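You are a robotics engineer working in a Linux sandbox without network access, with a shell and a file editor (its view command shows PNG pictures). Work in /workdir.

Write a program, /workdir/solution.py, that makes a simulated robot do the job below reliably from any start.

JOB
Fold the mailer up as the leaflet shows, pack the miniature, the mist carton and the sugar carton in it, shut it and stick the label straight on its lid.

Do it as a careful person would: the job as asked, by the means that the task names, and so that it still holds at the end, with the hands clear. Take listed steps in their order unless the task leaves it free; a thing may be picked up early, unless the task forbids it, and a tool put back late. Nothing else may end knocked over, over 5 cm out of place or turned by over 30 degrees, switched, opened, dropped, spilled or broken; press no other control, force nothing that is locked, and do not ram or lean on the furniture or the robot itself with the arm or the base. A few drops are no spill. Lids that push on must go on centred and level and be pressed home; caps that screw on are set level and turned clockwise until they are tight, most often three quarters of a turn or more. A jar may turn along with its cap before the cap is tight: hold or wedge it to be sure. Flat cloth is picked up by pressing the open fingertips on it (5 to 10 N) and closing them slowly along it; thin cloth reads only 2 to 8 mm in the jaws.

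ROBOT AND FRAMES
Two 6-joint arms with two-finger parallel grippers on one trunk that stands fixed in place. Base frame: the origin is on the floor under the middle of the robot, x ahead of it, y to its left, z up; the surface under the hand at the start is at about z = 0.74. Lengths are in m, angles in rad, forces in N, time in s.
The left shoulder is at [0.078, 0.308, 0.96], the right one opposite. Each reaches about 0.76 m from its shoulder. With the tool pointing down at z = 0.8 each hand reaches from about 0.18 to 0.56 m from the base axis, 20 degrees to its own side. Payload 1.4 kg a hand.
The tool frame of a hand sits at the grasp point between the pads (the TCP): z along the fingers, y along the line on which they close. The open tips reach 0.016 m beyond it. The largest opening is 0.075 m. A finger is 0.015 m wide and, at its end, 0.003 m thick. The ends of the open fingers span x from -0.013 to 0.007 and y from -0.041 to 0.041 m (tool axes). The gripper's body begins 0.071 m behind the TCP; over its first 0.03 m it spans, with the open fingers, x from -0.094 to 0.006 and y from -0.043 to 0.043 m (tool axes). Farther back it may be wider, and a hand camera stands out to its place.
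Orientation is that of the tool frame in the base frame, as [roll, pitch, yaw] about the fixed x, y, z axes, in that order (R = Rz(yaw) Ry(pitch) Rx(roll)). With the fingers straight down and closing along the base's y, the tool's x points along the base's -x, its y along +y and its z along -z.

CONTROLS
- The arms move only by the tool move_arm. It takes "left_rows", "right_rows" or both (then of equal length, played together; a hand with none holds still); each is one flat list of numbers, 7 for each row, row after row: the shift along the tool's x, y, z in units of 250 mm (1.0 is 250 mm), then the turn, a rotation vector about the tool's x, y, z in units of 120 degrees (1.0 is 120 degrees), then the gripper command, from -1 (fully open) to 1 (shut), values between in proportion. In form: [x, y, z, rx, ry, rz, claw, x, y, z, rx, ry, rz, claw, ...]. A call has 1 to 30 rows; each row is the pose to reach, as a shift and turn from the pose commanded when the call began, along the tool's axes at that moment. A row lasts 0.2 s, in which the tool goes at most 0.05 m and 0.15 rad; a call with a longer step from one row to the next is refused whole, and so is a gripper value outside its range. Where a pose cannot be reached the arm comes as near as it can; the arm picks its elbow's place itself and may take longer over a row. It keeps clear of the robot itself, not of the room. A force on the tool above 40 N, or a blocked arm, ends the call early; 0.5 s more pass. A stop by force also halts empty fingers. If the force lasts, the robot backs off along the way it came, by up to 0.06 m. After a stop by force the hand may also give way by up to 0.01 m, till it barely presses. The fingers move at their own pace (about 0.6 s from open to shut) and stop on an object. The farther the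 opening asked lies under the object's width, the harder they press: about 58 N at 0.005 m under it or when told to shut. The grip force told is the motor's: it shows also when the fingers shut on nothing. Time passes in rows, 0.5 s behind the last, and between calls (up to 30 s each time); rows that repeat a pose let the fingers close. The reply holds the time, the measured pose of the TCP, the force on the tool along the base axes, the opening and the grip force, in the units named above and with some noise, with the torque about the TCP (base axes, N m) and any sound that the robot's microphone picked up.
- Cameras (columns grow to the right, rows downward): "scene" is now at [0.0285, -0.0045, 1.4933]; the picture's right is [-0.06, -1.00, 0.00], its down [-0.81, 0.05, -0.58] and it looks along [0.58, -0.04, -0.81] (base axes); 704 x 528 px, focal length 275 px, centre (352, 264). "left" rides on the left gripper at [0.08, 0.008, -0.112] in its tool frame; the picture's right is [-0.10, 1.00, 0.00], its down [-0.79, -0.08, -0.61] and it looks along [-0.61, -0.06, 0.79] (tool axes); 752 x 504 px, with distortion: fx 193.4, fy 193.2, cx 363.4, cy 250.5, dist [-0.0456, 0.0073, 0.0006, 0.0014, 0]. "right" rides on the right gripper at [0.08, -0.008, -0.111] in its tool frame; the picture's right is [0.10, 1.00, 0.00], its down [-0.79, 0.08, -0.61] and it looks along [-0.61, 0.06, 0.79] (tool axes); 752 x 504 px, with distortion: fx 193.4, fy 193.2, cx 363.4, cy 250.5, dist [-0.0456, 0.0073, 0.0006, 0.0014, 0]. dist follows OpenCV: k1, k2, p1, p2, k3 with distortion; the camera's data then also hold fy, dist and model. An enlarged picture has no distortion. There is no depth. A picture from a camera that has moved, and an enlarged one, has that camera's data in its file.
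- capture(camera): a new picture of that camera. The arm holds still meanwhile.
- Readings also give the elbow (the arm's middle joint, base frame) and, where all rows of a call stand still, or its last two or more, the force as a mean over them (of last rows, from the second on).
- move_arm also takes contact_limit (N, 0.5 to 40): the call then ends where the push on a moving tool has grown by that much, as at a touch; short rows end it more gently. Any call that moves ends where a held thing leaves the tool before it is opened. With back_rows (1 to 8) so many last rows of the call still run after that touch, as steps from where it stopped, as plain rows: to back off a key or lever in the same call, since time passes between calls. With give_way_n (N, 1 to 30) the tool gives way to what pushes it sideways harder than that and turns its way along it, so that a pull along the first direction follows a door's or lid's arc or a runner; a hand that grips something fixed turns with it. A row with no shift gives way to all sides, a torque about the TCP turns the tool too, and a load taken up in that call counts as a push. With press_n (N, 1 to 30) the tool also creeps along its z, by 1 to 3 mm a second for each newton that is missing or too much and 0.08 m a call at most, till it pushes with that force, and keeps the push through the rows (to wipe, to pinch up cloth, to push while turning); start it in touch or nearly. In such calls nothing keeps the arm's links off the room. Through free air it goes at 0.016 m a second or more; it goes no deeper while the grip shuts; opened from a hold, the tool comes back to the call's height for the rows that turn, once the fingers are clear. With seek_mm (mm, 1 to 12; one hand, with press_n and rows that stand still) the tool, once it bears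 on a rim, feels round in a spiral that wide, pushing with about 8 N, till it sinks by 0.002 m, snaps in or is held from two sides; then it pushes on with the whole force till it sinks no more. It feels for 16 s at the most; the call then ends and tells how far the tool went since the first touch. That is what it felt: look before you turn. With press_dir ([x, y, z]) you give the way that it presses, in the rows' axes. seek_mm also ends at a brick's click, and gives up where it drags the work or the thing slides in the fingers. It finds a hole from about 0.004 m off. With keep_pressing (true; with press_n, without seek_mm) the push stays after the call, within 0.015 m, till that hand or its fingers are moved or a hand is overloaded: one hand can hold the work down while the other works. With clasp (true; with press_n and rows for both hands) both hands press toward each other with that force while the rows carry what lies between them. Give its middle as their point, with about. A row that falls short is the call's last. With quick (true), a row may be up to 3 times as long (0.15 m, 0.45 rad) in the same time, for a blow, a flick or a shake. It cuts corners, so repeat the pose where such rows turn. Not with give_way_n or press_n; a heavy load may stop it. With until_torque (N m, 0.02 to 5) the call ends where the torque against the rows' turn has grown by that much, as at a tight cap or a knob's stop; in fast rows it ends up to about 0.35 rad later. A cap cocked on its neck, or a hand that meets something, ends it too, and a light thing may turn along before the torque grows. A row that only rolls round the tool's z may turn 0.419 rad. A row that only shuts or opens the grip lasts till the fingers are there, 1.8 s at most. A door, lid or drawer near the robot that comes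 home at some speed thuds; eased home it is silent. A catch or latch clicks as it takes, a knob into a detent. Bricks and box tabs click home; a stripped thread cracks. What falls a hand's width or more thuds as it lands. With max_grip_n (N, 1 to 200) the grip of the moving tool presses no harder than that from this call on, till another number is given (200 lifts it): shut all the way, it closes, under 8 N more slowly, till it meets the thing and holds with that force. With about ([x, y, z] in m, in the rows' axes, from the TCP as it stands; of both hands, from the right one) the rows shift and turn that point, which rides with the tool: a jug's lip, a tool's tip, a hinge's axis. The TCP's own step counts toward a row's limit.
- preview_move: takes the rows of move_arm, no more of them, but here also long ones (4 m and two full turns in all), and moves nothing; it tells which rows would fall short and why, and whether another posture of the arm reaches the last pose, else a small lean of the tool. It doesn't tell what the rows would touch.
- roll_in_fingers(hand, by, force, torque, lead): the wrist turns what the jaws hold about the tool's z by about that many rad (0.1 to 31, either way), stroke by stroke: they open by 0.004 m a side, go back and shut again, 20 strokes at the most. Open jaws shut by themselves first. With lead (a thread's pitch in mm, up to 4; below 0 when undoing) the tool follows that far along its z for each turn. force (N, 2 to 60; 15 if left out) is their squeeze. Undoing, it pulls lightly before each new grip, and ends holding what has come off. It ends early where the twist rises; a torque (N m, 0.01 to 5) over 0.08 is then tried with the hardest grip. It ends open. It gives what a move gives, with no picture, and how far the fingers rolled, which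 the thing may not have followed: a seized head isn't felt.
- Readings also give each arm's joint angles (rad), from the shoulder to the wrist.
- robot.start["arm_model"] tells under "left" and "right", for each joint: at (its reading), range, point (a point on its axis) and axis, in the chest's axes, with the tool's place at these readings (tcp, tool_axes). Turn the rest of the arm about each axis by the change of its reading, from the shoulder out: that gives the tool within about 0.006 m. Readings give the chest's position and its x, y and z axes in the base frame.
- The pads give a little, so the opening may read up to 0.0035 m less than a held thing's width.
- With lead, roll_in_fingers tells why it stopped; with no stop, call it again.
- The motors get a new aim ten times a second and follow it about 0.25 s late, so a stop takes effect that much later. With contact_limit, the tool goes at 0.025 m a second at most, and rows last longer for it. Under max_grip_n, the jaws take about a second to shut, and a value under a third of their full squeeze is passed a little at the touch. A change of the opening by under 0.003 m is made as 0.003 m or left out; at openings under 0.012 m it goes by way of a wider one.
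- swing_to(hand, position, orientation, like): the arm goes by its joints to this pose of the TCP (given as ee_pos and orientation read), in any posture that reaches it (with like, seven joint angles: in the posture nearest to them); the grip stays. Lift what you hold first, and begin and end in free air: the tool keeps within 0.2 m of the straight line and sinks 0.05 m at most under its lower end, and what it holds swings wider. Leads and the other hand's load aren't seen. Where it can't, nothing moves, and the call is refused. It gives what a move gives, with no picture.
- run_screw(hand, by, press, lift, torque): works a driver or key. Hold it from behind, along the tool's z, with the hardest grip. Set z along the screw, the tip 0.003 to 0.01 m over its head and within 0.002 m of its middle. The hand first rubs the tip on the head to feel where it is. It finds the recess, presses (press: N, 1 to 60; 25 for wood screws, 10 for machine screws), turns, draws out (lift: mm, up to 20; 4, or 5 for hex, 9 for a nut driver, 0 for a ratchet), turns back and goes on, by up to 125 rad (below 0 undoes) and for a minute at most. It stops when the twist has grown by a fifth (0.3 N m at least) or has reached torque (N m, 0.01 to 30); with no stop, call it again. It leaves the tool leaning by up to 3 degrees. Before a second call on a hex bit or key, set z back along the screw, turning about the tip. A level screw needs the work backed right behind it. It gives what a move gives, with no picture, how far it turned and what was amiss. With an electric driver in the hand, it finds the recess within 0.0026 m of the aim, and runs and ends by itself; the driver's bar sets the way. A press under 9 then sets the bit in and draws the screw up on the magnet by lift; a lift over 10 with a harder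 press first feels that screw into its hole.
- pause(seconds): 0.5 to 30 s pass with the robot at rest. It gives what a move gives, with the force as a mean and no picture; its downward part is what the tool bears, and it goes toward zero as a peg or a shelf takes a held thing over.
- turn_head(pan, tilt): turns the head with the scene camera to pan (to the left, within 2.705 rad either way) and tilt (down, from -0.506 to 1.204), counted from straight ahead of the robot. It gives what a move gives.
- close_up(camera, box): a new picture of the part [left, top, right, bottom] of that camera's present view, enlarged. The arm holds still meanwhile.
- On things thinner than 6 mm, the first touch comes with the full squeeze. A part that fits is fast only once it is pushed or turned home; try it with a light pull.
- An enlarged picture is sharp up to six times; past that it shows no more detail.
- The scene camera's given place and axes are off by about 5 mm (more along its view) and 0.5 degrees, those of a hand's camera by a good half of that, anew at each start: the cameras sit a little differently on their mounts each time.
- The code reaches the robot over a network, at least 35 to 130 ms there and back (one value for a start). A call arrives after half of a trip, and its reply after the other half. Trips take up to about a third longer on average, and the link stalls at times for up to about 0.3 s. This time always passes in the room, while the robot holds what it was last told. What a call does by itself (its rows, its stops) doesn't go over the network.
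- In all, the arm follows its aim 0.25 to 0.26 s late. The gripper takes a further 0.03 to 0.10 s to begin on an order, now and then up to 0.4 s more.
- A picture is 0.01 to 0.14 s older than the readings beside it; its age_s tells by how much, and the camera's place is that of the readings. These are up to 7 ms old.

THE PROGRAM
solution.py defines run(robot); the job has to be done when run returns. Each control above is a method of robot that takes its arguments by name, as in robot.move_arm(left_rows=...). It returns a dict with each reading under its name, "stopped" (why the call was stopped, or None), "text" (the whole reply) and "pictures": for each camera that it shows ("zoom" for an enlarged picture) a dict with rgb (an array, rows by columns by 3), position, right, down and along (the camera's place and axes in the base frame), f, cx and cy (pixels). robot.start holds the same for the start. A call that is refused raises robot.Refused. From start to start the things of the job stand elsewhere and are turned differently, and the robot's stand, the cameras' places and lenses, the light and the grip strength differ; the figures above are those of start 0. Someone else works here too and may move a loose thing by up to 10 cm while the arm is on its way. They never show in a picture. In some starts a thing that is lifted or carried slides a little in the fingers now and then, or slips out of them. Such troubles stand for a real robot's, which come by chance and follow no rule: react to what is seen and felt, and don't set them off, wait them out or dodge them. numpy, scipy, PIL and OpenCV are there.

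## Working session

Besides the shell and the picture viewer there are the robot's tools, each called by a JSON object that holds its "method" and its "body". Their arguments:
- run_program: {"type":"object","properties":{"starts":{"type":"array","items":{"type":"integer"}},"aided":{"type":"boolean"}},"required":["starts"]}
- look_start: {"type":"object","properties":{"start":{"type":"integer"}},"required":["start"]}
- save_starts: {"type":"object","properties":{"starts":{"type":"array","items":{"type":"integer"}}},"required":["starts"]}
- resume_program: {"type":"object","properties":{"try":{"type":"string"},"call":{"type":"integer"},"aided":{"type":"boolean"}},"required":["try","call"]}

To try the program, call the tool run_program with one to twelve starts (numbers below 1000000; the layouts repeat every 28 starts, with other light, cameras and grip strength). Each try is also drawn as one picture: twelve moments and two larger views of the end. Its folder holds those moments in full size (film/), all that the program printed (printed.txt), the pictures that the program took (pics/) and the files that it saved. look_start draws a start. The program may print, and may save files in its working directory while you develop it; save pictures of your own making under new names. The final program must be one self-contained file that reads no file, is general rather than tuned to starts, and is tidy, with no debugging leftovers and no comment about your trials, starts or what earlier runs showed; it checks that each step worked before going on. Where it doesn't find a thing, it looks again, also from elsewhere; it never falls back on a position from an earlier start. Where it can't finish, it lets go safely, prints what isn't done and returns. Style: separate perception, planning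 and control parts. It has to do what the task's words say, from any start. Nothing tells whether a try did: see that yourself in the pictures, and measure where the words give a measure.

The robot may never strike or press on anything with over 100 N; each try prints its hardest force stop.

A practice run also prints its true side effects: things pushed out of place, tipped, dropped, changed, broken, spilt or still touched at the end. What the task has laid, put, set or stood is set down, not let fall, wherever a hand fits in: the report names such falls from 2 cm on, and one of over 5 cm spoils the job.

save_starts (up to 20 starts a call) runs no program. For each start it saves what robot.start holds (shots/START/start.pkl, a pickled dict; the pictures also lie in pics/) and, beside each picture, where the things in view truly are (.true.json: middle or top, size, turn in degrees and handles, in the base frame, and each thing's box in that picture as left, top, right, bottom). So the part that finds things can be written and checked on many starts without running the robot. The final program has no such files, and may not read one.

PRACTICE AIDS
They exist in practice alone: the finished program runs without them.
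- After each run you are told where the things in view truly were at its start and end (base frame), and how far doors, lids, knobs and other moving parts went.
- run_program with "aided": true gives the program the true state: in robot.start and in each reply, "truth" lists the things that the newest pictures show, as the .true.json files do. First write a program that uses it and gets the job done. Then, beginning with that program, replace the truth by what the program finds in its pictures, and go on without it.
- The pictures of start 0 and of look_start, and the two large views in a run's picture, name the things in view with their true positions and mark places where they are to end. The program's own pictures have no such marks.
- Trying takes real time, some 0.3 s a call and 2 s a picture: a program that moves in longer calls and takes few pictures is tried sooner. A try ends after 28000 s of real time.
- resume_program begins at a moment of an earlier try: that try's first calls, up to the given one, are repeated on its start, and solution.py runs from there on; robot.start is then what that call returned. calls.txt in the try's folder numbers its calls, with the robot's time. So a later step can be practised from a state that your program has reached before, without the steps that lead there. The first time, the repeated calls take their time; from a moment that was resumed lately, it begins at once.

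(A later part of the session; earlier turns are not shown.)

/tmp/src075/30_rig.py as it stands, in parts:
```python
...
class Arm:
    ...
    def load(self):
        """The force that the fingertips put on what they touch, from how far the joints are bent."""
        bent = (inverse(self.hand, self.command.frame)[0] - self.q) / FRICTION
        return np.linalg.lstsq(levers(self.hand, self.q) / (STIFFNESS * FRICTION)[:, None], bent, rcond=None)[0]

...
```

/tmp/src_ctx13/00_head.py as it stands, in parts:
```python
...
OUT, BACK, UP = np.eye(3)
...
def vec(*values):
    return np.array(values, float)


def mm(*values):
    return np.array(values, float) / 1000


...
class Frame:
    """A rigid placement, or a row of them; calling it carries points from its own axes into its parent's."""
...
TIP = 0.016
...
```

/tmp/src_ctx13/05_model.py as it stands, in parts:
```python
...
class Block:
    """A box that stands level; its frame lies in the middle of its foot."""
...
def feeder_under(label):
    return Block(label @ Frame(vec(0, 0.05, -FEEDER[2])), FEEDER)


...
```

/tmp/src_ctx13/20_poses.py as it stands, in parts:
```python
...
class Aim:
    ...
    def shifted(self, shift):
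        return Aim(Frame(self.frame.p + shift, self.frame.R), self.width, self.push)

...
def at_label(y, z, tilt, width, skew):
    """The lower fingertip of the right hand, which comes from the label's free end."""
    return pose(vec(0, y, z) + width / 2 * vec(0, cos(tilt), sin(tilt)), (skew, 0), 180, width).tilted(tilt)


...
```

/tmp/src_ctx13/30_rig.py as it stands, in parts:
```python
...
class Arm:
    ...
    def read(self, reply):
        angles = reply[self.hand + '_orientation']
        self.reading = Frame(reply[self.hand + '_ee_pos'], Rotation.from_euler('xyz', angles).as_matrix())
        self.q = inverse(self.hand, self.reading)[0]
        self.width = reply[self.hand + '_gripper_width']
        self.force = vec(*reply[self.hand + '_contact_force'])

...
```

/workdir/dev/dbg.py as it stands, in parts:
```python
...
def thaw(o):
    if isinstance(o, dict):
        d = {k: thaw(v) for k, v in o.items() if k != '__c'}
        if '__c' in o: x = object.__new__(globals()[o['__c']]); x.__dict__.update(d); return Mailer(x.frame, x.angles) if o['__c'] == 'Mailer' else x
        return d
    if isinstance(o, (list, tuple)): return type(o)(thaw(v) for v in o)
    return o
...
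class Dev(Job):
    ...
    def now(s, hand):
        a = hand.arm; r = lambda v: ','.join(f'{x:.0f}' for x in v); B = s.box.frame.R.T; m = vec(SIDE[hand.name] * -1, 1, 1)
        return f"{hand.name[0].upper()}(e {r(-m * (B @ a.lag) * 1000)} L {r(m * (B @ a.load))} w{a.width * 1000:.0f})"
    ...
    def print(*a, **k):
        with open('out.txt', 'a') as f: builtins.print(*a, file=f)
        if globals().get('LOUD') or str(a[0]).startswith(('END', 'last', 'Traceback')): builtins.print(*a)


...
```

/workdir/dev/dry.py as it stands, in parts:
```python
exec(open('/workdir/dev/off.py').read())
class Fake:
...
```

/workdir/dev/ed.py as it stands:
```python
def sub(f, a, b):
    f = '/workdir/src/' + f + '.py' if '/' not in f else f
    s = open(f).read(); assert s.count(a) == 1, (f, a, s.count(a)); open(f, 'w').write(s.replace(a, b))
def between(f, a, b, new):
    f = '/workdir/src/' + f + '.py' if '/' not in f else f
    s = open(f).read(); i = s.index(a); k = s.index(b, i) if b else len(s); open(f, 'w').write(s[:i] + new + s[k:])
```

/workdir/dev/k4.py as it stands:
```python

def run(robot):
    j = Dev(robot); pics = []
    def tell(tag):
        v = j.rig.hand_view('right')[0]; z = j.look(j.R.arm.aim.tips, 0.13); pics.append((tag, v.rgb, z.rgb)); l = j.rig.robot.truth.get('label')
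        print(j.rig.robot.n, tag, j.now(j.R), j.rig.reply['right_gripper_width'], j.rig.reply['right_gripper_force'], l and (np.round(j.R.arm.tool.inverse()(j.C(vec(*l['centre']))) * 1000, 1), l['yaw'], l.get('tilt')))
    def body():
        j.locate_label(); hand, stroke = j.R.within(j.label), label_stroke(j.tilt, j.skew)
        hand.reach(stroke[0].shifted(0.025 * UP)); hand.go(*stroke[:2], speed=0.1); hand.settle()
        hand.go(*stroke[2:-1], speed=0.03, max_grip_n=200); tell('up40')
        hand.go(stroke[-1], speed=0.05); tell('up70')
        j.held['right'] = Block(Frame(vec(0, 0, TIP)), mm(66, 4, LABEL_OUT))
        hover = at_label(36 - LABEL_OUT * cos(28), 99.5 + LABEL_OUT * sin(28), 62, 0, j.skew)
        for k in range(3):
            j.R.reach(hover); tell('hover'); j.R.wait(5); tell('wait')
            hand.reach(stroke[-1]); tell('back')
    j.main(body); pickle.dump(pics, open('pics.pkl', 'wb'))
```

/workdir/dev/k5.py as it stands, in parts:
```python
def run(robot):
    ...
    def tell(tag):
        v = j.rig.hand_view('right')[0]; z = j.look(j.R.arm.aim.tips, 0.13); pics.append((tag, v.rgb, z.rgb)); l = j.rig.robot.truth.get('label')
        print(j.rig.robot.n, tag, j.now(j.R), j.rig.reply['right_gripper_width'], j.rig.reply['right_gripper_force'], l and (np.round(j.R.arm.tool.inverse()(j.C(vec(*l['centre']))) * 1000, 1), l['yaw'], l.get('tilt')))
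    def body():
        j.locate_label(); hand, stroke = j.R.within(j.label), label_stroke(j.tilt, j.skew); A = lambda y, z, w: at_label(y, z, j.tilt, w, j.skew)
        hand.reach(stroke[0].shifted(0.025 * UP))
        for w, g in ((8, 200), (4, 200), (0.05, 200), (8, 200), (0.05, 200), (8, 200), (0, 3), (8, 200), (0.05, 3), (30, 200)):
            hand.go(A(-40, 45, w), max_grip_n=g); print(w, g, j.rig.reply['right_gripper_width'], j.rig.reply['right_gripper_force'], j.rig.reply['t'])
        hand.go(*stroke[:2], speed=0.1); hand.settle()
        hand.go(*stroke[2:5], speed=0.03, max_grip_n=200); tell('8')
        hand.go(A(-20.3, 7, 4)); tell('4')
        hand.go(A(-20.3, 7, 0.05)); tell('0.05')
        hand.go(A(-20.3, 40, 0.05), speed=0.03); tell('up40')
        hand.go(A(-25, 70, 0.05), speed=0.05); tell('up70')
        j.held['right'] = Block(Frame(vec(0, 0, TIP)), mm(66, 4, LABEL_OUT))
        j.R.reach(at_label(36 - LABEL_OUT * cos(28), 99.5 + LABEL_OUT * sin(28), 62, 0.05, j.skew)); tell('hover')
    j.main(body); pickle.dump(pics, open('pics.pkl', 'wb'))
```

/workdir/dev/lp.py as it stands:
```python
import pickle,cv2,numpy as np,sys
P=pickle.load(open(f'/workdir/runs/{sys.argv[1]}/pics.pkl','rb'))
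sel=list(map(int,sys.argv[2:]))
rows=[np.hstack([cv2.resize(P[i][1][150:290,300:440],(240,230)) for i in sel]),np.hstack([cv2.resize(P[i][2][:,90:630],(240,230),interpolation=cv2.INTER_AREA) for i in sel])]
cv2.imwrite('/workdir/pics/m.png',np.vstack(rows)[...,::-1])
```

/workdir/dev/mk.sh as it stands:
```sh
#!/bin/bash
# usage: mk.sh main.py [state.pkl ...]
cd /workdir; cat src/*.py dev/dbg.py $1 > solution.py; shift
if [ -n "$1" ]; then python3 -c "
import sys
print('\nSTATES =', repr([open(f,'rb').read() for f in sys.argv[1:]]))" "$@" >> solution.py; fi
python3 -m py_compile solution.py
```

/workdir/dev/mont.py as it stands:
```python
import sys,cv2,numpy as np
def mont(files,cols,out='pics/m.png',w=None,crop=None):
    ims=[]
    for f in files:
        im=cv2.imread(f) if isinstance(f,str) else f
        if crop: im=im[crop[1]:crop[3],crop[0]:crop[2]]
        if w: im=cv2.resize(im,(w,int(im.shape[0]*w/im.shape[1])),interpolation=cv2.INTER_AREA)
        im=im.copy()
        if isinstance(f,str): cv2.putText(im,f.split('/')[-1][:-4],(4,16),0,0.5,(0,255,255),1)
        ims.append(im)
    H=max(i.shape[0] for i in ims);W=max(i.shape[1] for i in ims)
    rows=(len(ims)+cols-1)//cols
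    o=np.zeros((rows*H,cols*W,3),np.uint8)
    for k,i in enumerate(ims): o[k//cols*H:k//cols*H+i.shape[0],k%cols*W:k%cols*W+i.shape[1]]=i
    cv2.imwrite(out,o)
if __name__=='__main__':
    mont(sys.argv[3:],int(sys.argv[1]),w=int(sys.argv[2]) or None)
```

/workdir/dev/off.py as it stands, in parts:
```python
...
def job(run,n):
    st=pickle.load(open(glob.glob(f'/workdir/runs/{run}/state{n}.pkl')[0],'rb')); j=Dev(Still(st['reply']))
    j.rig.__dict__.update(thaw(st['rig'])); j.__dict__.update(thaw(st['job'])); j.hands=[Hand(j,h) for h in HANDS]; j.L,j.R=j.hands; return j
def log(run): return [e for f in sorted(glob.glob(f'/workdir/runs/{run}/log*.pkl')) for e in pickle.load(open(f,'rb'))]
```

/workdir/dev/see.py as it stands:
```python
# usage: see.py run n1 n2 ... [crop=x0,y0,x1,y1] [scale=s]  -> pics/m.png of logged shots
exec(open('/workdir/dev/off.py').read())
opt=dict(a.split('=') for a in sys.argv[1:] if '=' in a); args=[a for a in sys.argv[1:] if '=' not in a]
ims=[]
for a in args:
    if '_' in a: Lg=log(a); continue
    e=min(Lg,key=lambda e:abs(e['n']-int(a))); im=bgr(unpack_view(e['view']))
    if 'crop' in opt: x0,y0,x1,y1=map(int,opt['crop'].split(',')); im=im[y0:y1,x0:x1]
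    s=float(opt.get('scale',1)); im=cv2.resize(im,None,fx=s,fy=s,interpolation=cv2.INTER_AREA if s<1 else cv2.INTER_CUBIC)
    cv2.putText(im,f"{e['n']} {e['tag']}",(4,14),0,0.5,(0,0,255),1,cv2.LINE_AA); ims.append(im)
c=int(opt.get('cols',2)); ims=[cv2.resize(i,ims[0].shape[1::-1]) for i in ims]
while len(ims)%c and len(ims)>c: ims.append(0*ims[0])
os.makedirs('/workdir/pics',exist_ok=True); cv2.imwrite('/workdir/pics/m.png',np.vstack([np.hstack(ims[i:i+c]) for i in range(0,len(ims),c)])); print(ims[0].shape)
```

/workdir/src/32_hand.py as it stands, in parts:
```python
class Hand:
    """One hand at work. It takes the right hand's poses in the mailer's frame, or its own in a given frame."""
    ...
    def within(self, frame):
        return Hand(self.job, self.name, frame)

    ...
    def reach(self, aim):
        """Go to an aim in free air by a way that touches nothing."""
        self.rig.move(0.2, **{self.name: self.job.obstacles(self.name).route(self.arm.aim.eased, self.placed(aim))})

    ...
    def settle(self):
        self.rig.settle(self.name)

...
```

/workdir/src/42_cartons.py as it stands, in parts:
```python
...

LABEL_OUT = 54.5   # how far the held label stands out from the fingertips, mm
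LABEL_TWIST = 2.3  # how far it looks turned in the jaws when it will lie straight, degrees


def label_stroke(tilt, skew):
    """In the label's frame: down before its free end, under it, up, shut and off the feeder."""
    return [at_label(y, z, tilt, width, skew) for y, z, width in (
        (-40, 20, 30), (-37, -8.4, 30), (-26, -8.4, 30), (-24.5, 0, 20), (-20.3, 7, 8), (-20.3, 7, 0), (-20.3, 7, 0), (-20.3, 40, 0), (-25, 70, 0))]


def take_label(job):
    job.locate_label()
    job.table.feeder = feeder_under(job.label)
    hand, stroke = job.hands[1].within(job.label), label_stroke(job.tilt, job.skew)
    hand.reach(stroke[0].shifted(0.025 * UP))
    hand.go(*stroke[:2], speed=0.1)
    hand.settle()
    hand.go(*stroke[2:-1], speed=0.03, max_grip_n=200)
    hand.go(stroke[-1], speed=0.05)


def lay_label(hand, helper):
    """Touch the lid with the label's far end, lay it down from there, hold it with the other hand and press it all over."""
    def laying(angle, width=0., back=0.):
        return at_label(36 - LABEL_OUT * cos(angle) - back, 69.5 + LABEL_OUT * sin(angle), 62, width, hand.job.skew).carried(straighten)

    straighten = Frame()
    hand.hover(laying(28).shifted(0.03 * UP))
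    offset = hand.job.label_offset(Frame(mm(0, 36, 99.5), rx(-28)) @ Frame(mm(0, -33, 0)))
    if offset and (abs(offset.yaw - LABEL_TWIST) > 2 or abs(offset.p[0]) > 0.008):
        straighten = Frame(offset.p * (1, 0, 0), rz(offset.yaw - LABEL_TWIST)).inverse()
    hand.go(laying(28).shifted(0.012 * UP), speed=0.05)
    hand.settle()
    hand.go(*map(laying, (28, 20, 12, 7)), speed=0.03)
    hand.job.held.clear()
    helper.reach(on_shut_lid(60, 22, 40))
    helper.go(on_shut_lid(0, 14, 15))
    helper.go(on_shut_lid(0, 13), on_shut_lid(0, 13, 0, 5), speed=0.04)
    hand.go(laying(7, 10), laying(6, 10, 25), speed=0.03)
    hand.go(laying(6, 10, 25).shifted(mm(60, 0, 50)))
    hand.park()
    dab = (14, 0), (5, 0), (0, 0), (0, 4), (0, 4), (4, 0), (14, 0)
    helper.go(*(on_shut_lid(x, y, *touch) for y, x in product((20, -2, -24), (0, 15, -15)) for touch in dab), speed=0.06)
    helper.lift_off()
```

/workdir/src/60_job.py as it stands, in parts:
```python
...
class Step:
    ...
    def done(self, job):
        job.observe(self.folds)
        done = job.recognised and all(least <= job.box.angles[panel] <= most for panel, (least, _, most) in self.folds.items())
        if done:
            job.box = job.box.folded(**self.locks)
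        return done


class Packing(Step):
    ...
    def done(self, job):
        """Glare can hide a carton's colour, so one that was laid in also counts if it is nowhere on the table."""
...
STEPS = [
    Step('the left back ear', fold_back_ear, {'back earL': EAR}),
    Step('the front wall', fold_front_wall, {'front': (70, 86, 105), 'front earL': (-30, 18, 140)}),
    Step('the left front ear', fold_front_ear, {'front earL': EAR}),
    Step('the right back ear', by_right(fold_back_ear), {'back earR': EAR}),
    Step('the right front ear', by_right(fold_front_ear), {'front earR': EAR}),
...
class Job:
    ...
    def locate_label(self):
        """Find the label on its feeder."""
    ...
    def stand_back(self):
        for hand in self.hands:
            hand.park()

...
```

View /workdir/pics/m.png

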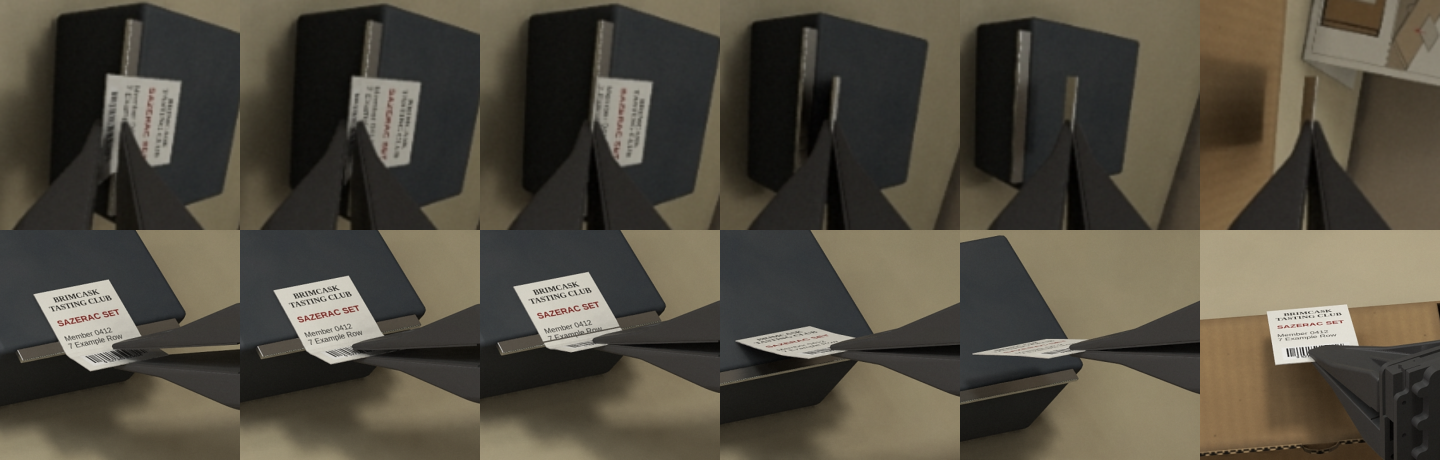

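```bash
cd /workdir && python3 - <<'EOF'
s=open('dev/k4.py').read()
i=s.index('    def body'); k=s.index('    j.main')
s=s[:i]+'''    def body():
        j.locate_label(); hand, stroke = j.R.within(j.label), label_stroke(j.tilt, j.skew); A = lambda y, z, w: at_label(y, z, j.tilt, w, j.skew)
        hand.reach(stroke[0].shifted(0.025 * UP))
        hand.go(*stroke[:2], speed=0.1); hand.settle()
        hand.go(*stroke[2:4], A(-20.3, 7, 10), A(-18.5, 9, 4), speed=0.03, max_grip_n=200); tell('4')
        hand.go(*[A(-18, 9.5, 0)] * 3, max_grip_n=7); tell('0')
        hand.go(A(-13, 20.5, 0), speed=0.03); tell('up20')
        hand.go(A(-8, 31.5, 0), speed=0.03); tell('up30')
        hand.go(A(-3, 43, 0), speed=0.03); tell('up40')
        hand.go(A(-8, 70, 0), speed=0.05); tell('up70')
        j.held['right'] = Block(Frame(vec(0, 0, TIP)), mm(66, 4, LABEL_OUT))
        real = Hand.go
        def go(self, *a, **k):
            real(self, *a, **k); tell(j.now(j.L))
        Hand.go = go
        lay_label(j.R, j.L); j.stand_back(); STEPS[14].done(j)
'''+s[k:]
open('dev/k5.py','w').write(s)
EOF
bash dev/mk.sh dev/k5.py runs/087_start8/state987.pkl
```

```text
(no output)
```

{"method": "resume_program", "body": {"try": "087_start8", "call": 987, "aided": true}}

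```text
start 8: the program ran to its end; ended at 1120 s after 90 calls; force stops 0; side effects: none; picture: runs/094_start8/film.png
truly, at the start (base frame, m): mailer middle [0.329, -0.158, 0.741], turned -113.0 degrees; miniature middle [0.333, 0.326, 0.75], turned -147.0 degrees; mailer inside top [0.333, -0.16, 0.743], turned -113.0 degrees; mist carton middle [0.526, -0.019, 0.748], turned 43.0 degrees; sugar carton middle [0.511, 0.215, 0.748], turned -66.0 degrees; label middle [0.478, -0.415, 0.815], turned -77.0 degrees; mailer front wall middle [0.256, -0.127, 0.741], turned to 0.0 degrees (shut 90.0, open 0.0); mailer back wall middle [0.403, -0.189, 0.741], turned to -0.0 degrees (shut 90.0, open 0.0); mailer left front ear middle [0.3, -0.026, 0.741], turned to -0.0 degrees (shut 90.0, open 0.0); mailer right front ear middle [0.214, -0.229, 0.741], turned to -0.0 degrees (shut 90.0, open 0.0); mailer left outer wall middle [0.379, -0.041, 0.741], turned to -0.0 degrees (shut 90.0, open 0.0); mailer right outer wall middle [0.28, -0.275, 0.741], turned to -0.0 degrees (shut 90.0, open 0.0); mailer left back ear middle [0.445, -0.087, 0.741], turned to 0.0 degrees (shut 90.0, open 0.0); mailer right back ear middle [0.358, -0.29, 0.741], turned to 0.0 degrees (shut 90.0, open 0.0); mailer left wall top middle [0.394, -0.007, 0.741], turned to -0.0 degrees (shut 90.0, open 0.0); mailer right wall top middle [0.265, -0.309, 0.741], turned to -0.0 degrees (shut 90.0, open 0.0)
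truly, at the end (base frame, m): label middle [0.4, -0.023, 0.808], turned -83.0 degrees; label feeder middle [0.527, -0.404, 0.777], turned -77.0 degrees
truly, parts that move: mailer front wall turns from 90 (shut) to 0 (open) degrees: 0 at the start, 0 to 89.2 on the way, 89.2 at the end; mailer back wall turns from 90 (shut) to 0 (open) degrees: -0 at the start, -0 to 91.2 on the way, 91.1 at the end; mailer left front ear turns from 90 (shut) to 0 (open) degrees: -0 at the start, -0 to 89.4 on the way, 89.4 at the end; mailer right front ear turns from 90 (shut) to 0 (open) degrees: -0 at the start, -0 to 89.4 on the way, 89.4 at the end; mailer left outer wall turns from 90 (shut) to 0 (open) degrees: -0 at the start, -0 to 89.6 on the way, 89.6 at the end; mailer right outer wall turns from 90 (shut) to 0 (open) degrees: -0 at the start, -0 to 89.6 on the way, 89.6 at the end; mailer left back ear turns from 90 (shut) to 0 (open) degrees: 0 at the start, 0 to 0 on the way, 0 at the end; mailer right back ear turns from 90 (shut) to 0 (open) degrees: 0 at the start, 0 to 0 on the way, 0 at the end
last state 1077 t 1120.3
```

```bash
cd /workdir && cat runs/094_start8/out.txt | cut -c1-170; python3 dev/lp.py 094_start8 1 3 5 7 9 10
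```

```text
1002 4 R(e -2,0,1 L 1,-1,1 w5) 0.0048 0.0 (array([-6.8, 12.4, 29.5]), -77.0, 0)
1006 0 R(e -1,1,2 L 1,-1,1 w0) 0.0003 39.2 (array([-7.7, 14.2, 29. ]), -77.0, 0)
1010 up20 R(e -1,-0,-0 L -0,-0,0 w0) 0.0003 39.4 (array([-9.3, 10.7, 32.4]), -77.0, 22)
1014 up30 R(e -1,1,-0 L -0,-1,0 w0) 0.0003 39.3 (array([-10.9,   5.7,  35.2]), -77.0, 32)
1018 up40 R(e -2,0,-1 L 0,-0,0 w0) 0.0003 39.6 (array([-11.1,  -0.9,  36.3]), -77.0, 46)
1022 up70 R(e -0,0,-1 L 1,-1,1 w0) 0.0003 39.4 (array([-11.1,  -3.9,  36.7]), -77.0, 52)
#1026 held label (array([0.0022, 0.0013, 0.    ]), np.float64(0.15953412235366218))
1030 L(e 0,-1,0 L -0,0,4 w75) R(e 1,-1,-2 L 2,-2,2 w0) 0.0003 39.0 (array([-11.4,  -1.4,  35.8]), -83.0, 32)
1038 L(e 0,-1,0 L -0,0,4 w75) R(e 1,-1,-1 L -0,0,1 w0) 0.0003 38.9 (array([-10.9,  10.9,  34.5]), -83.0, 1)
1044 L(e 1,-2,-0 L -0,-0,-1 w0) R(e 1,-1,-1 L -0,0,1 w0) 0.0003 39.4 (array([-10.9,  10.9,  34.5]), -83.0, 1)
1048 L(e 0,1,7 L -2,-0,-9 w0) R(e 2,-1,-2 L -0,1,0 w0) 0.0003 39.7 (array([-10.1,  10.4,  34. ]), -83.0, 1)
1052 L(e 0,0,7 L -2,-0,-9 w0) R(e -1,-0,0 L 2,-3,2 w10) 0.0104 0.0 (array([-20.7,  12. ,  54.2]), -83.0, 0)
1056 L(e 0,0,7 L -2,-0,-9 w0) R(e -0,0,1 L 4,-5,3 w10) 0.0104 0.0 (array([ 25.5, -32.4, 100.4]), -83.0, 0)
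1069 L(e 2,-2,-1 L 0,0,1 w0) R(e -0,0,1 L 0,-0,1 w75) 0.075 0.0 (array([-155.7,  496.1,  196.6]), -83.0, 3)
1073 L(e 1,-1,-0 L 1,-0,1 w0) R(e -0,0,1 L 0,-0,1 w75) 0.075 0.1 (array([-155.7,  496.1,  196.6]), -83.0, 3)
 1074 park no truth
#1077 label (array([0.0019, 0.0005, 0.    ]), np.float64(1.252816799272949))
last state 1077 t 1120.3
```

View /workdir/pics/m.png

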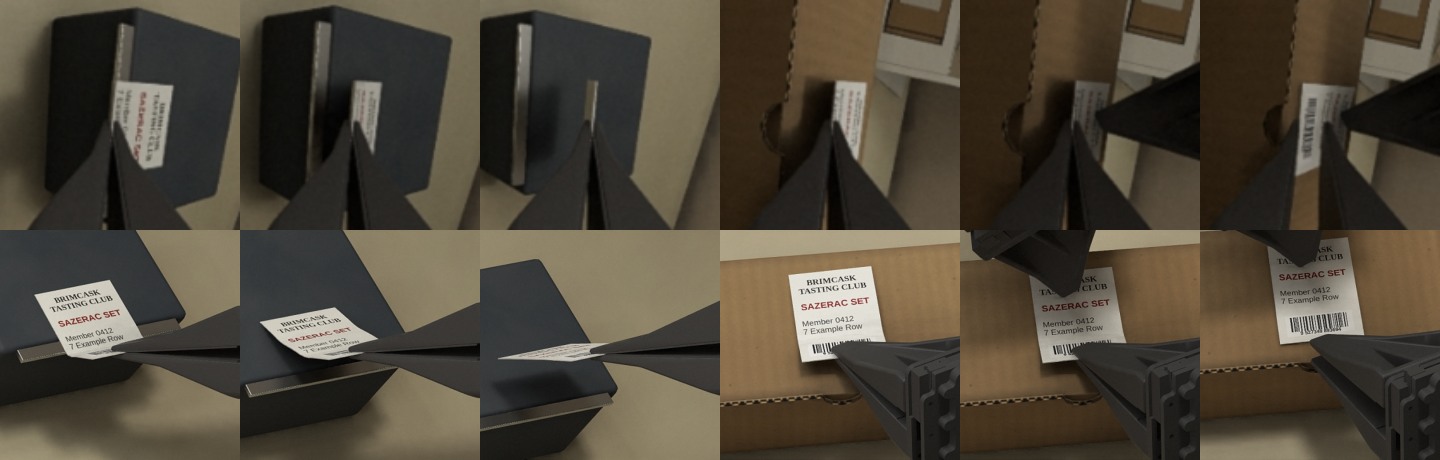

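```bash
cd /workdir && python3 - <<'EOF'
s=open('dev/k5.py').read()
i=s.index("        hand.go(*[A(-18, 9.5, 0)] * 3"); k=s.index('    j.main')
s=s[:i]+'''        for w, g in ((0, 3), (0, 3), (4, 200), (0, 1.5), (4, 200), (0, 12), (0, 12), (0, 5), (0, 2), (4, 200), (0.6, 200), (4, 200), (0.25, 200), (4, 200), (0.15, 5), (4, 200), (0.9, 200), (12, 200), (0, 5), (0, 5)):
            hand.go(*[A(-18, 9.5, w)] * 4, max_grip_n=g); print(w, g, j.rig.reply['right_gripper_width'], j.rig.reply['right_gripper_force'], j.rig.reply['t'])
        hand.go(A(-3, 43, 0), speed=0.03); tell('up40')
        hand.go(A(-8, 70, 0), speed=0.05); tell('up70')
'''+s[k:]
open('dev/k6.py','w').write(s)
EOF
bash dev/mk.sh dev/k6.py runs/087_start8/state987.pkl
```

```text
(no output)
```

{"method": "resume_program", "body": {"try": "087_start8", "call": 987, "aided": true}}

```text
start 8: the program ran to its end; ended at 1085 s after 63 calls; force stops 0; side effects: gs label is still touched; picture: runs/095_start8/film.png
truly, at the start (base frame, m): mailer middle [0.329, -0.158, 0.741], turned -113.0 degrees; miniature middle [0.333, 0.326, 0.75], turned -147.0 degrees; mailer inside top [0.333, -0.16, 0.743], turned -113.0 degrees; mist carton middle [0.526, -0.019, 0.748], turned 43.0 degrees; sugar carton middle [0.511, 0.215, 0.748], turned -66.0 degrees; label middle [0.478, -0.415, 0.815], turned -77.0 degrees; mailer front wall middle [0.256, -0.127, 0.741], turned to 0.0 degrees (shut 90.0, open 0.0); mailer back wall middle [0.403, -0.189, 0.741], turned to -0.0 degrees (shut 90.0, open 0.0); mailer left front ear middle [0.3, -0.026, 0.741], turned to -0.0 degrees (shut 90.0, open 0.0); mailer right front ear middle [0.214, -0.229, 0.741], turned to -0.0 degrees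 (shut 90.0, open 0.0); mailer left outer wall middle [0.379, -0.041, 0.741], turned to -0.0 degrees (shut 90.0, open 0.0); mailer right outer wall middle [0.28, -0.275, 0.741], turned to -0.0 degrees (shut 90.0, open 0.0); mailer left back ear middle [0.445, -0.087, 0.741], turned to 0.0 degrees (shut 90.0, open 0.0); mailer right back ear middle [0.358, -0.29, 0.741], turned to 0.0 degrees (shut 90.0, open 0.0); mailer left wall top middle [0.394, -0.007, 0.741], turned to -0.0 degrees (shut 90.0, open 0.0); mailer right wall top middle [0.265, -0.309, 0.741], turned to -0.0 degrees (shut 90.0, open 0.0)
truly, at the end (base frame, m): label middle [0.482, -0.415, 0.864], turned -77.0 degrees; label feeder middle [0.527, -0.404, 0.777], turned -77.0 degrees; mailer right wall top middle [0.409, -0.11, 0.809], turned to 82.2 degrees (shut 90.0, open 0.0); mailer right outer wall middle [0.409, -0.113, 0.775], turned to 89.6 degrees (shut 90.0, open 0.0); mailer right inner wall middle [0.408, -0.106, 0.777], turned to 97.1 degrees (shut 90.0, open 0.0); mailer lid middle [0.4, -0.02, 0.806], turned to 91.5 degrees (shut 90.0, open 0.0); mailer back wall middle [0.446, -0.015, 0.775], turned to 91.1 degrees (shut 90.0, open 0.0); mailer front wall middle [0.353, -0.024, 0.775], turned to 89.2 degrees (shut 90.0, open 0.0)
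truly, parts that move: mailer front wall turns from 90 (shut) to 0 (open) degrees: 0 at the start, 0 to 89.2 on the way, 89.2 at the end; mailer back wall turns from 90 (shut) to 0 (open) degrees: -0 at the start, -0 to 91.1 on the way, 91.1 at the end; mailer left front ear turns from 90 (shut) to 0 (open) degrees: -0 at the start, -0 to -0 on the way, -0 at the end; mailer right front ear turns from 90 (shut) to 0 (open) degrees: -0 at the start, -0 to -0 on the way, -0 at the end; mailer left outer wall turns from 90 (shut) to 0 (open) degrees: -0 at the start, -0 to -0 on the way, -0 at the end; mailer right outer wall turns from 90 (shut) to 0 (open) degrees: -0 at the start, -0 to 89.6 on the way, 89.6 at the end; mailer left back ear turns from 90 (shut) to 0 (open) degrees: 0 at the start, 0 to 0 on the way, 0 at the end; mailer right back ear turns from 90 (shut) to 0 (open) degrees: 0 at the start, 0 to 0 on the way, 0 at the end
last state 1050 t 1084.6
```

```bash
cd /workdir && cat runs/095_start8/out.txt | cut -c1-170
```

```text
1002 4 R(e -1,-1,2 L 1,-1,0 w4) 0.0041 0.1 (array([-7.4, 12.8, 29.6]), -77.0, 12)
0 3 0.0003 45.7 1054.4
0 3 0.0003 46.3 1055.8
4 200 0.0046 0.1 1057.2
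0 1.5 0.0003 39.5 1058.6
4 200 0.0048 0.0 1060.0
0 12 0.0003 39.2 1061.5
0 12 0.0003 39.6 1062.9
0 5 0.0003 39.3 1064.3
0 2 0.0003 39.5 1065.7
4 200 0.0048 0.1 1067.2
0.6 200 0.0003 56.4 1068.5
4 200 0.0045 0.1 1070.0
0.25 200 0.0003 55.7 1071.4
4 200 0.0045 0.1 1072.8
0.15 5 0.0003 41.2 1074.2
4 200 0.0046 0.0 1075.6
0.9 200 0.0003 56.2 1077.0
12 200 0.0123 0.1 1078.4
0 5 0.0003 56.1 1079.8
0 5 0.0003 56.1 1081.2
1046 up40 R(e -2,1,-1 L 0,-1,0 w0) 0.0003 56.5 (array([-9.8, -1.1, 36.4]), -77.0, 46)
1050 up70 R(e -0,-1,-1 L 1,-1,1 w0) 0.0003 55.9 (array([-10.1,  -3.7,  36.6]), -77.0, 53)
last state 1050 t 1084.6
```

```bash
cd /workdir && cat > /tmp/e4.py <<'EOF'
exec(open('/workdir/dev/ed.py').read())
between('42_cartons','def label_stroke','def lay_label','''def label_stroke(tilt, skew):
    """In the label's frame: down before its free end, under it, up, shut, and away along the line on which it peels."""
    return [at_label(y, z, tilt, width, skew) for y, z, width in (
        (-40, 20, 30), (-37, -8.4, 30), (-26, -8.4, 30), (-24.5, 0, 20), (-20.3, 7, 10), (-18.5, 9, 4), (-18, 9.5, 0),
        (-5, 43, 0), (-20, 70, 0))]


def take_label(job):
    job.locate_label()
    job.table.feeder = feeder_under(job.label)
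    hand, stroke = job.hands[1].within(job.label), label_stroke(job.tilt, job.skew)
    hand.reach(stroke[0].shifted(0.025 * UP))
    hand.go(*stroke[:2], speed=0.1)
    hand.settle()
    hand.go(*stroke[2:4], speed=0.03)
    for _ in range(3):
        hand.go(*stroke[4:6], speed=0.03, max_grip_n=200)
        hand.go(*[stroke[6]] * 3, max_grip_n=7)
        if hand.arm.width < LABEL_FLAT:
            break
    hand.go(*stroke[7:], speed=0.03)


''')
sub('42_cartons','''LABEL_OUT = 54.5   # how far the held label stands out from the fingertips, mm
LABEL_TWIST = 2.3  # how''','''LABEL_FLAT = 0.00055  # the most that the jaws read when the label lies flat between them, m
LABEL_OUT = 54.5      # how far the held label stands out from the fingertips, mm
LABEL_TWIST = 1.8     # how''')
EOF
python3 /tmp/e4.py; python3 dev/see.py 087_start174 985 1019 1100 1169 crop=150,60,600,450 scale=1.3
```

```text
(507, 585, 3)
```

View /workdir/pics/m.png

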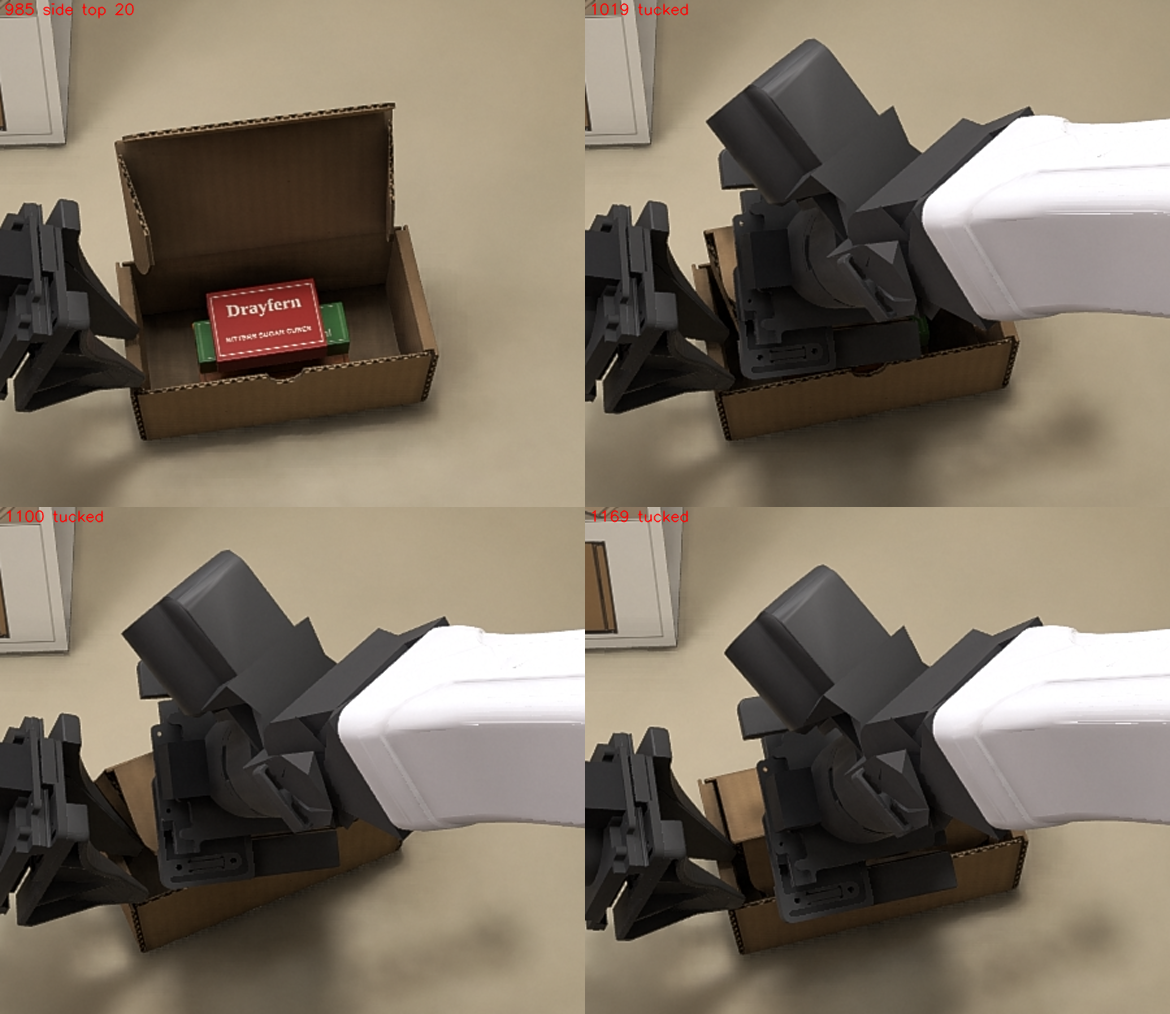

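```bash
cd /workdir && grep -n "def over_flap" -A22 src/20_poses.py; cat > /tmp/t4.py <<'EOF'
exec(open('/workdir/dev/off.py').read())
import re
for r in sorted(glob.glob('runs/08[037]_start*')):
    txt=open(r+'/out.txt').read()
    if '== 13' not in txt: continue
    L=[e for f in sorted(glob.glob(r+'/log*.pkl'))[-2:] for e in pickle.load(open(f,'rb'))]
    tr=re.findall(r'lag/extra(.*)\n (\d+) tucked R\((.*?) w\d+\)(.*)',txt)
    for t,n,h,rest in tr:
        e=[e for e in L if e['n']<int(n) and e['tag']=='observe'][-1]; T=e['true']['angles'] if e['true'] else {}; S=e['seen']['angles']; f=thaw(e['seen']).frame
        print(r[5:].replace('start',''),'%.0f,%.0f,%.0f'%(f.p[0]*1e3,f.p[1]*1e3,f.yaw),'lid %.0f/%.0f fl %.0f/%.0f'%(S['lid'],T.get('lid',99),S['flap'],T.get('flap',99)),' '.join(x.split('/')[0] for x in t.split()[:11]),'|',h.split('L')[0],rest.strip()[:34])
EOF
python3 /tmp/t4.py
```

```text
179:def over_flap(lid, flap, clear=0., width=72):
180-    """The front fingertip on the flap's outer face, with the push that the two creases take."""
181-    place = on('flap', (10, 248, -1.5 - clear), back=90, lid=lid, flap=flap)
182-    normal = np.interp(flap, (50, 100, 115), (0.5, 3.3, 5.5))
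183-    along = (np.interp(lid, (-20, 20), (0, 150)) - normal * (45 + 90 * cos(flap))) / (90 * sin(flap))
184-    push = normal * -vec(0, cos(lid + flap), sin(lid + flap)) + along * vec(0, -sin(lid + flap), cos(lid + flap))
185-    return pose(place, (12, 25), 0, width, push * (clear == 0), -BACK)
186-
187-
188-def on_lid(lid, lean, width, force, back=0.):
189-    """The rear fingertip on the lid."""
190-    place = on('lid', (10, 155, -1), back=90, lid=lid)
191-    return pose(place, (12, lean), 0, width, back * BACK - force * UP, BACK)
192-
193-
194-def fingertip(place, lean=(0, 0), camera=90):
195-    """The shut fingertips on flat card."""
196-    return pose((*place, 3), lean, camera)
197-
198-
199-def round_carton(size, lean, width, up=0.):
200-    """The jaws across a carton, in its frame."""
201-    return pose((0, 0, max(1000 * size[2] - 10, 6) + up), (lean, 0), 0, width)
080_10 425,-18,-89 lid -18/-21 fl 53/56 -4 3 -5 1 -3 -1 3 5 3 6 -1 | e 5,3,-1  Lid=59 Fl=115
080_131 421,-22,-89 lid -14/-19 fl 46/55 -3 0 -3 2 -1 -2 5 5 5 1 2 | e 4,5,4  Lid=58 Fl=115
080_39 416,-37,-89 lid -18/-19 fl 54/55 -4 3 -4 1 -0 0 5 1 1 3 4 | e 3,4,4  Lid=57 Fl=115
080_58 423,-36,-88 lid -20/-20 fl 56/55 -4 2 -3 3 0 -0 1 3 2 1 | e 4,3,1  Lid=58 Fl=115
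080_62 411,-22,-80 lid -18/-20 fl 54/55 -3 0 -3 2 -1 -1 3 3 5 -0 4 | e 3,4,4  Lid=63 Fl=115 wL=104
080_72 401,-39,-88 lid -21/-21 fl 56/56 -6 4 -3 2 -1 0 3 2 0 4 | e 2,3,4  Lid=56 Fl=115
080_74 422,-37,-88 lid -16/-20 fl 48/55 -2 1 -6 0 -3 -1 3 6 8 8 13 | e -6,26,15  Lid=19 Fl=68 |-8,12,9 t2
080_74 420,-33,-86 lid 22/19 fl 13/67 1 -8 -4 -4 -4 -4 -2 3 4 5 0 | e 4,3,0  Lid=58 Fl=115
080_8 396,5,-85 lid -20/-20 fl 55/55 -4 2 -4 1 -2 -1 4 5 2 5 | e 4,5,4  Lid=63 Fl=115
080_85 414,21,-79 lid -18/-19 fl 54/55 -4 2 -5 1 -1 -3 0 5 3 4 | e 6,3,3  Lid=58 Fl=115
080_9 399,2,-80 lid -18/-18 fl 54/54 -6 1 -3 1 -1 -2 4 6 2 4 5 | e 2,4,4  Lid=59 Fl=115 wL=103
083_140 398,-22,-81 lid -18/-21 fl 52/56 -3 3 -3 4 -0 0 2 1 2 0 | e 4,2,0  Lid=54 Fl=115
083_141 426,-19,-79 lid -16/-17 fl 53/54 -4 0 -7 -1 -3 -3 -1 2 1 2 | e 5,4,2  Lid=67 Fl=115
083_145 415,-38,-88 lid -20/-20 fl 55/55 -4 2 -4 2 -1 -0 2 2 1 4 | e 3,3,4  Lid=57 Fl=115
083_146 409,-2,-81 lid -19/-18 fl 56/54 -5 2 -5 1 -1 -2 0 5 3 4 5 | e 4,4,-0  Lid=60 Fl=115
083_152 375,4,-88 lid -19/-21 fl 54/56 -5 3 -3 1 -0 0 4 -1 2 3 | e 3,4,2  Lid=52 Fl=115
083_153 415,-19,-88 lid -20/-21 fl 56/56 -5 4 -5 1 -1 0 0 0 5 -2 4 | e 5,3,4  Lid=57 Fl=115
083_156 403,-20,-88 lid -20/-21 fl 56/56 -4 5 -5 -1 -1 1 2 2 1 0 | e 2,3,-0  Lid=70 Fl=115
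083_158 426,-20,-88 lid -19/-21 fl 53/55 -5 3 -7 0 -2 -0 2 2 3 4 | e 3,4,4  Lid=59 Fl=115
083_159 411,-20,-89 lid -20/-20 fl 54/56 -5 1 -2 2 -0 0 3 0 1 5 | e 3,4,5  Lid=56 Fl=115
087_144 400,18,-81 lid -18/-19 fl 54/54 -3 1 -6 -0 -1 -1 1 3 5 -0 3 | e 4,4,3  Lid=60 Fl=115 wL=104
087_151 410,-20,-89 lid -20/-20 fl 56/55 -6 3 -2 2 1 1 2 3 5 4 | e 0,3,4  Lid=61 Fl=115
087_154 413,-39,-89 lid -19/-21 fl 54/56 -3 4 -6 0 -1 1 2 3 2 3 | e 3,4,3  Lid=59 Fl=115
087_156 400,-19,-88 lid -20/-22 fl 52/55 -4 4 -4 1 -1 1 4 2 5 5 5 | e 0,9,4  Lid=54 Fl=115 wL=108 |-6,7,5
087_17 392,-16,-88 lid -20/-22 fl 54/56 -4 5 -6 3 -2 0 1 1 2 1 | e 4,4,1  Lid=66 Fl=115
087_173 425,-38,-89 lid -19/-21 fl 54/55 -4 1 -2 1 -1 -2 -1 6 1 3 4 | e 4,3,3  Lid=59 Fl=115
087_174 409,-3,-81 lid -20/-19 fl 57/55 -6 1 -2 3 -1 0 1 -1 10 13 13 | e -6,26,17  Lid=20 Fl=65 |-3,4,3
087_174 408,-1,-81 lid 24/20 fl 9/65 -11 -6 -4 -4 -4 -3 3 9 8 8 10 | e -3,26,18  Lid=29 Fl=97 wL=105 |-17,20,16
087_174 407,11,-76 lid 24/20 fl 70/68 -6 -7 -6 -4 -4 -2 5 2 5 3 4 | e 6,5,3  Lid=57 Fl=115
087_177 424,-19,-89 lid -20/-22 fl 53/56 -5 2 -6 1 -1 -1 5 -2 2 2 | e 5,3,2  Lid=55 Fl=115
087_186 424,-38,-88 lid -22/-20 fl 58/56 -6 2 -5 2 -3 -2 3 4 2 3 | e 3,5,3  Lid=66 Fl=115
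087_187 413,-41,-88 lid -18/-19 fl 53/55 -5 2 -5 0 -1 -0 6 1 5 2 3 | e 3,5,1  Lid=61 Fl=115
087_33 412,-19,-89 lid -18/-19 fl 54/55 -3 1 -3 -1 -1 -0 3 3 3 5 0 | e 3,5,0  Lid=62 Fl=115
087_8 396,-19,-88 lid -22/-21 fl 58/56 -5 4 -5 1 -2 -2 2 6 2 3 2 | e 3,4,2  Lid=68 Fl=115 wL=117
```

```bash
cd /workdir && grep -h "blocked" runs/0[78]*/out.txt | cut -c1-100 | grep STOP; sed -n '664,692p' runs/087_start187/calls.txt | tr '\n' ';'; grep -n "def stand_side_up" -A75 src/40_fold.py; python3 dev/see.py 087_start187 669 684 690 695 scale=0.8
```

```text
#901 STOP stopped in row 2 (left hand): the arm was blocked (hand on something outside); the command
#686 STOP stopped in row 2 (right hand): the arm was blocked; the commanded pose is now the measured
664 752.9 s move_arm;665 753.0 s preview_move;666 754.2 s move_arm;667 754.3 s preview_move;668 755.3 s move_arm;669 755.4 s close_up;670 755.6 s preview_move;671 759.3 s move_arm;672 759.4 s close_up;673 759.8 s preview_move;674 763.9 s move_arm;675 764.0 s close_up;676 764.3 s preview_move;677 765.5 s move_arm;678 765.6 s preview_move;679 767.7 s move_arm;680 767.8 s preview_move;681 770.6 s move_arm;682 770.7 s preview_move;683 772.7 s move_arm;684 772.9 s close_up;685 773.0 s preview_move;686 774.3 s move_arm;687 774.4 s preview_move;688 775.2 s move_arm;689 775.4 s preview_move;690 776.4 s move_arm;691 776.5 s preview_move;692 778.5 s move_arm;137:def stand_side_up(hand, holder, lift):
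138-    """The holder tips the mailer up so that the fingers get under the side's flat strip. Gives whether they have raised it."""
139-    job, held, outer = hand.job, holder.aim, 'outer' + hand.side
140-    hand.reach(under_side(255, 50))
141-    holder.go(held.eased, held.eased.shifted(lift / 1000 * UP), speed=0.06)
142-    hand.job.note('raised', holder)
143-    hand.go(under_side(255, 8))
144-    hand.go(under_side(215, 8), under_side(212, 30), speed=0.05)
145-    holder.go(held.eased, held, speed=0.06)
146-    job.observe(**{outer: 15})
147-    if job.box.stands_open or job.back_angle() > 82:
148-        hand.go(*(behind_side(a) for a in steps(15, 90, 8)), speed=0.08)
149-        hand.job.note('90', hand)
150-        if not job.lies_flat(outer):
151-            return True
152-        hand.go(*(behind_side(a).eased for a in steps(90, 15, 15)))
153-    hand.go(under_side(255, 30), under_side(255, 50), speed=0.06)
154-    job.observe(**{outer: 0})
155-    return False
156-
157-
158-def roll_side(hand, holder):
159-    """Roll the inner wall over the ears, push its foot out and draw it down. Gives whether its tab has clicked."""
160-    hand.go(*(over_side(a) for a in steps(0, 150, 15)), speed=0.05)
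161-    clicks, hand.rig.brace = hand.clicks, holder.name
162-    hand.go(inside_side(25, 6, -2), speed=0.03)
163-    hand.job.note('inside', hand)
164-    if np.linalg.norm(hand.lag) > 0.028:
165-        raise Trouble('the side has got away from the fingers')
166-    hand.job.box = hand.job.box.folded(**{panel + hand.side: 90 for panel in ('outer', 'top', 'inner')})
167-    for force in (15, 16, 16, 17, 17, 18):
168-        hand.go(inside_side(25, force, 10 - force), speed=0.03)
169-        hand.job.note(f'out {force}', hand, holder)
170-        hand.go(inside_side(22, force, force - 4), speed=0.03)
171-        hand.job.note('down', hand, holder)
172-        hand.go(inside_side(22, 3), speed=0.03)
173-        if hand.clicks > clicks:
174-            break
175-    hand.go(inside_side(22, 0), speed=0.03)
176-    hand.rig.brace = None
177-    return hand.clicks > clicks
178-
179-
180-def leave_side(hand):
181-    hand.go(astride_side(20, 36, y=-10), speed=0.06)
182-    hand.go(astride_side(20, 90, y=-25))
183-    hand.park()
184-
185-
186-def seat_side(hand):
187-    """Press a side wall home whose tab has not been heard."""
188-    hold_by_side(hand)
189-    hand.lift_off()
190-
191-
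192-def fold_first_side(hand, holder):
193-    """The back wall stands only while the holder has its ear; it is raised anew if that slips in the jaws."""
194-    for attempt in range(ATTEMPTS):
195-        hold_front_wall(hand)
196-        if attempt:
197-            release_ear(holder)
198-        hand.job.observe(front=90)
199-        raise_back_wall(holder, hand.job.back_angle())
200-        hand.go(on_front_wall(), on_front_wall(width=40), speed=0.06)
201-        hand.go(on_front_wall(90, 40))
202-        hand.job.observe(back=90)
203-        if not attempt:
204-            bend_lid_back(hand)
205-        hand.job.observe(lid=-25)
206-        if stand_side_up(hand, holder, 42):
207-            break
208-    else:
209-        raise Trouble('the ear slips in the jaws')
210-    clicked = roll_side(hand, holder)
211-    release_ear(holder)
212-    holder.park()
(422, 563, 3)
```

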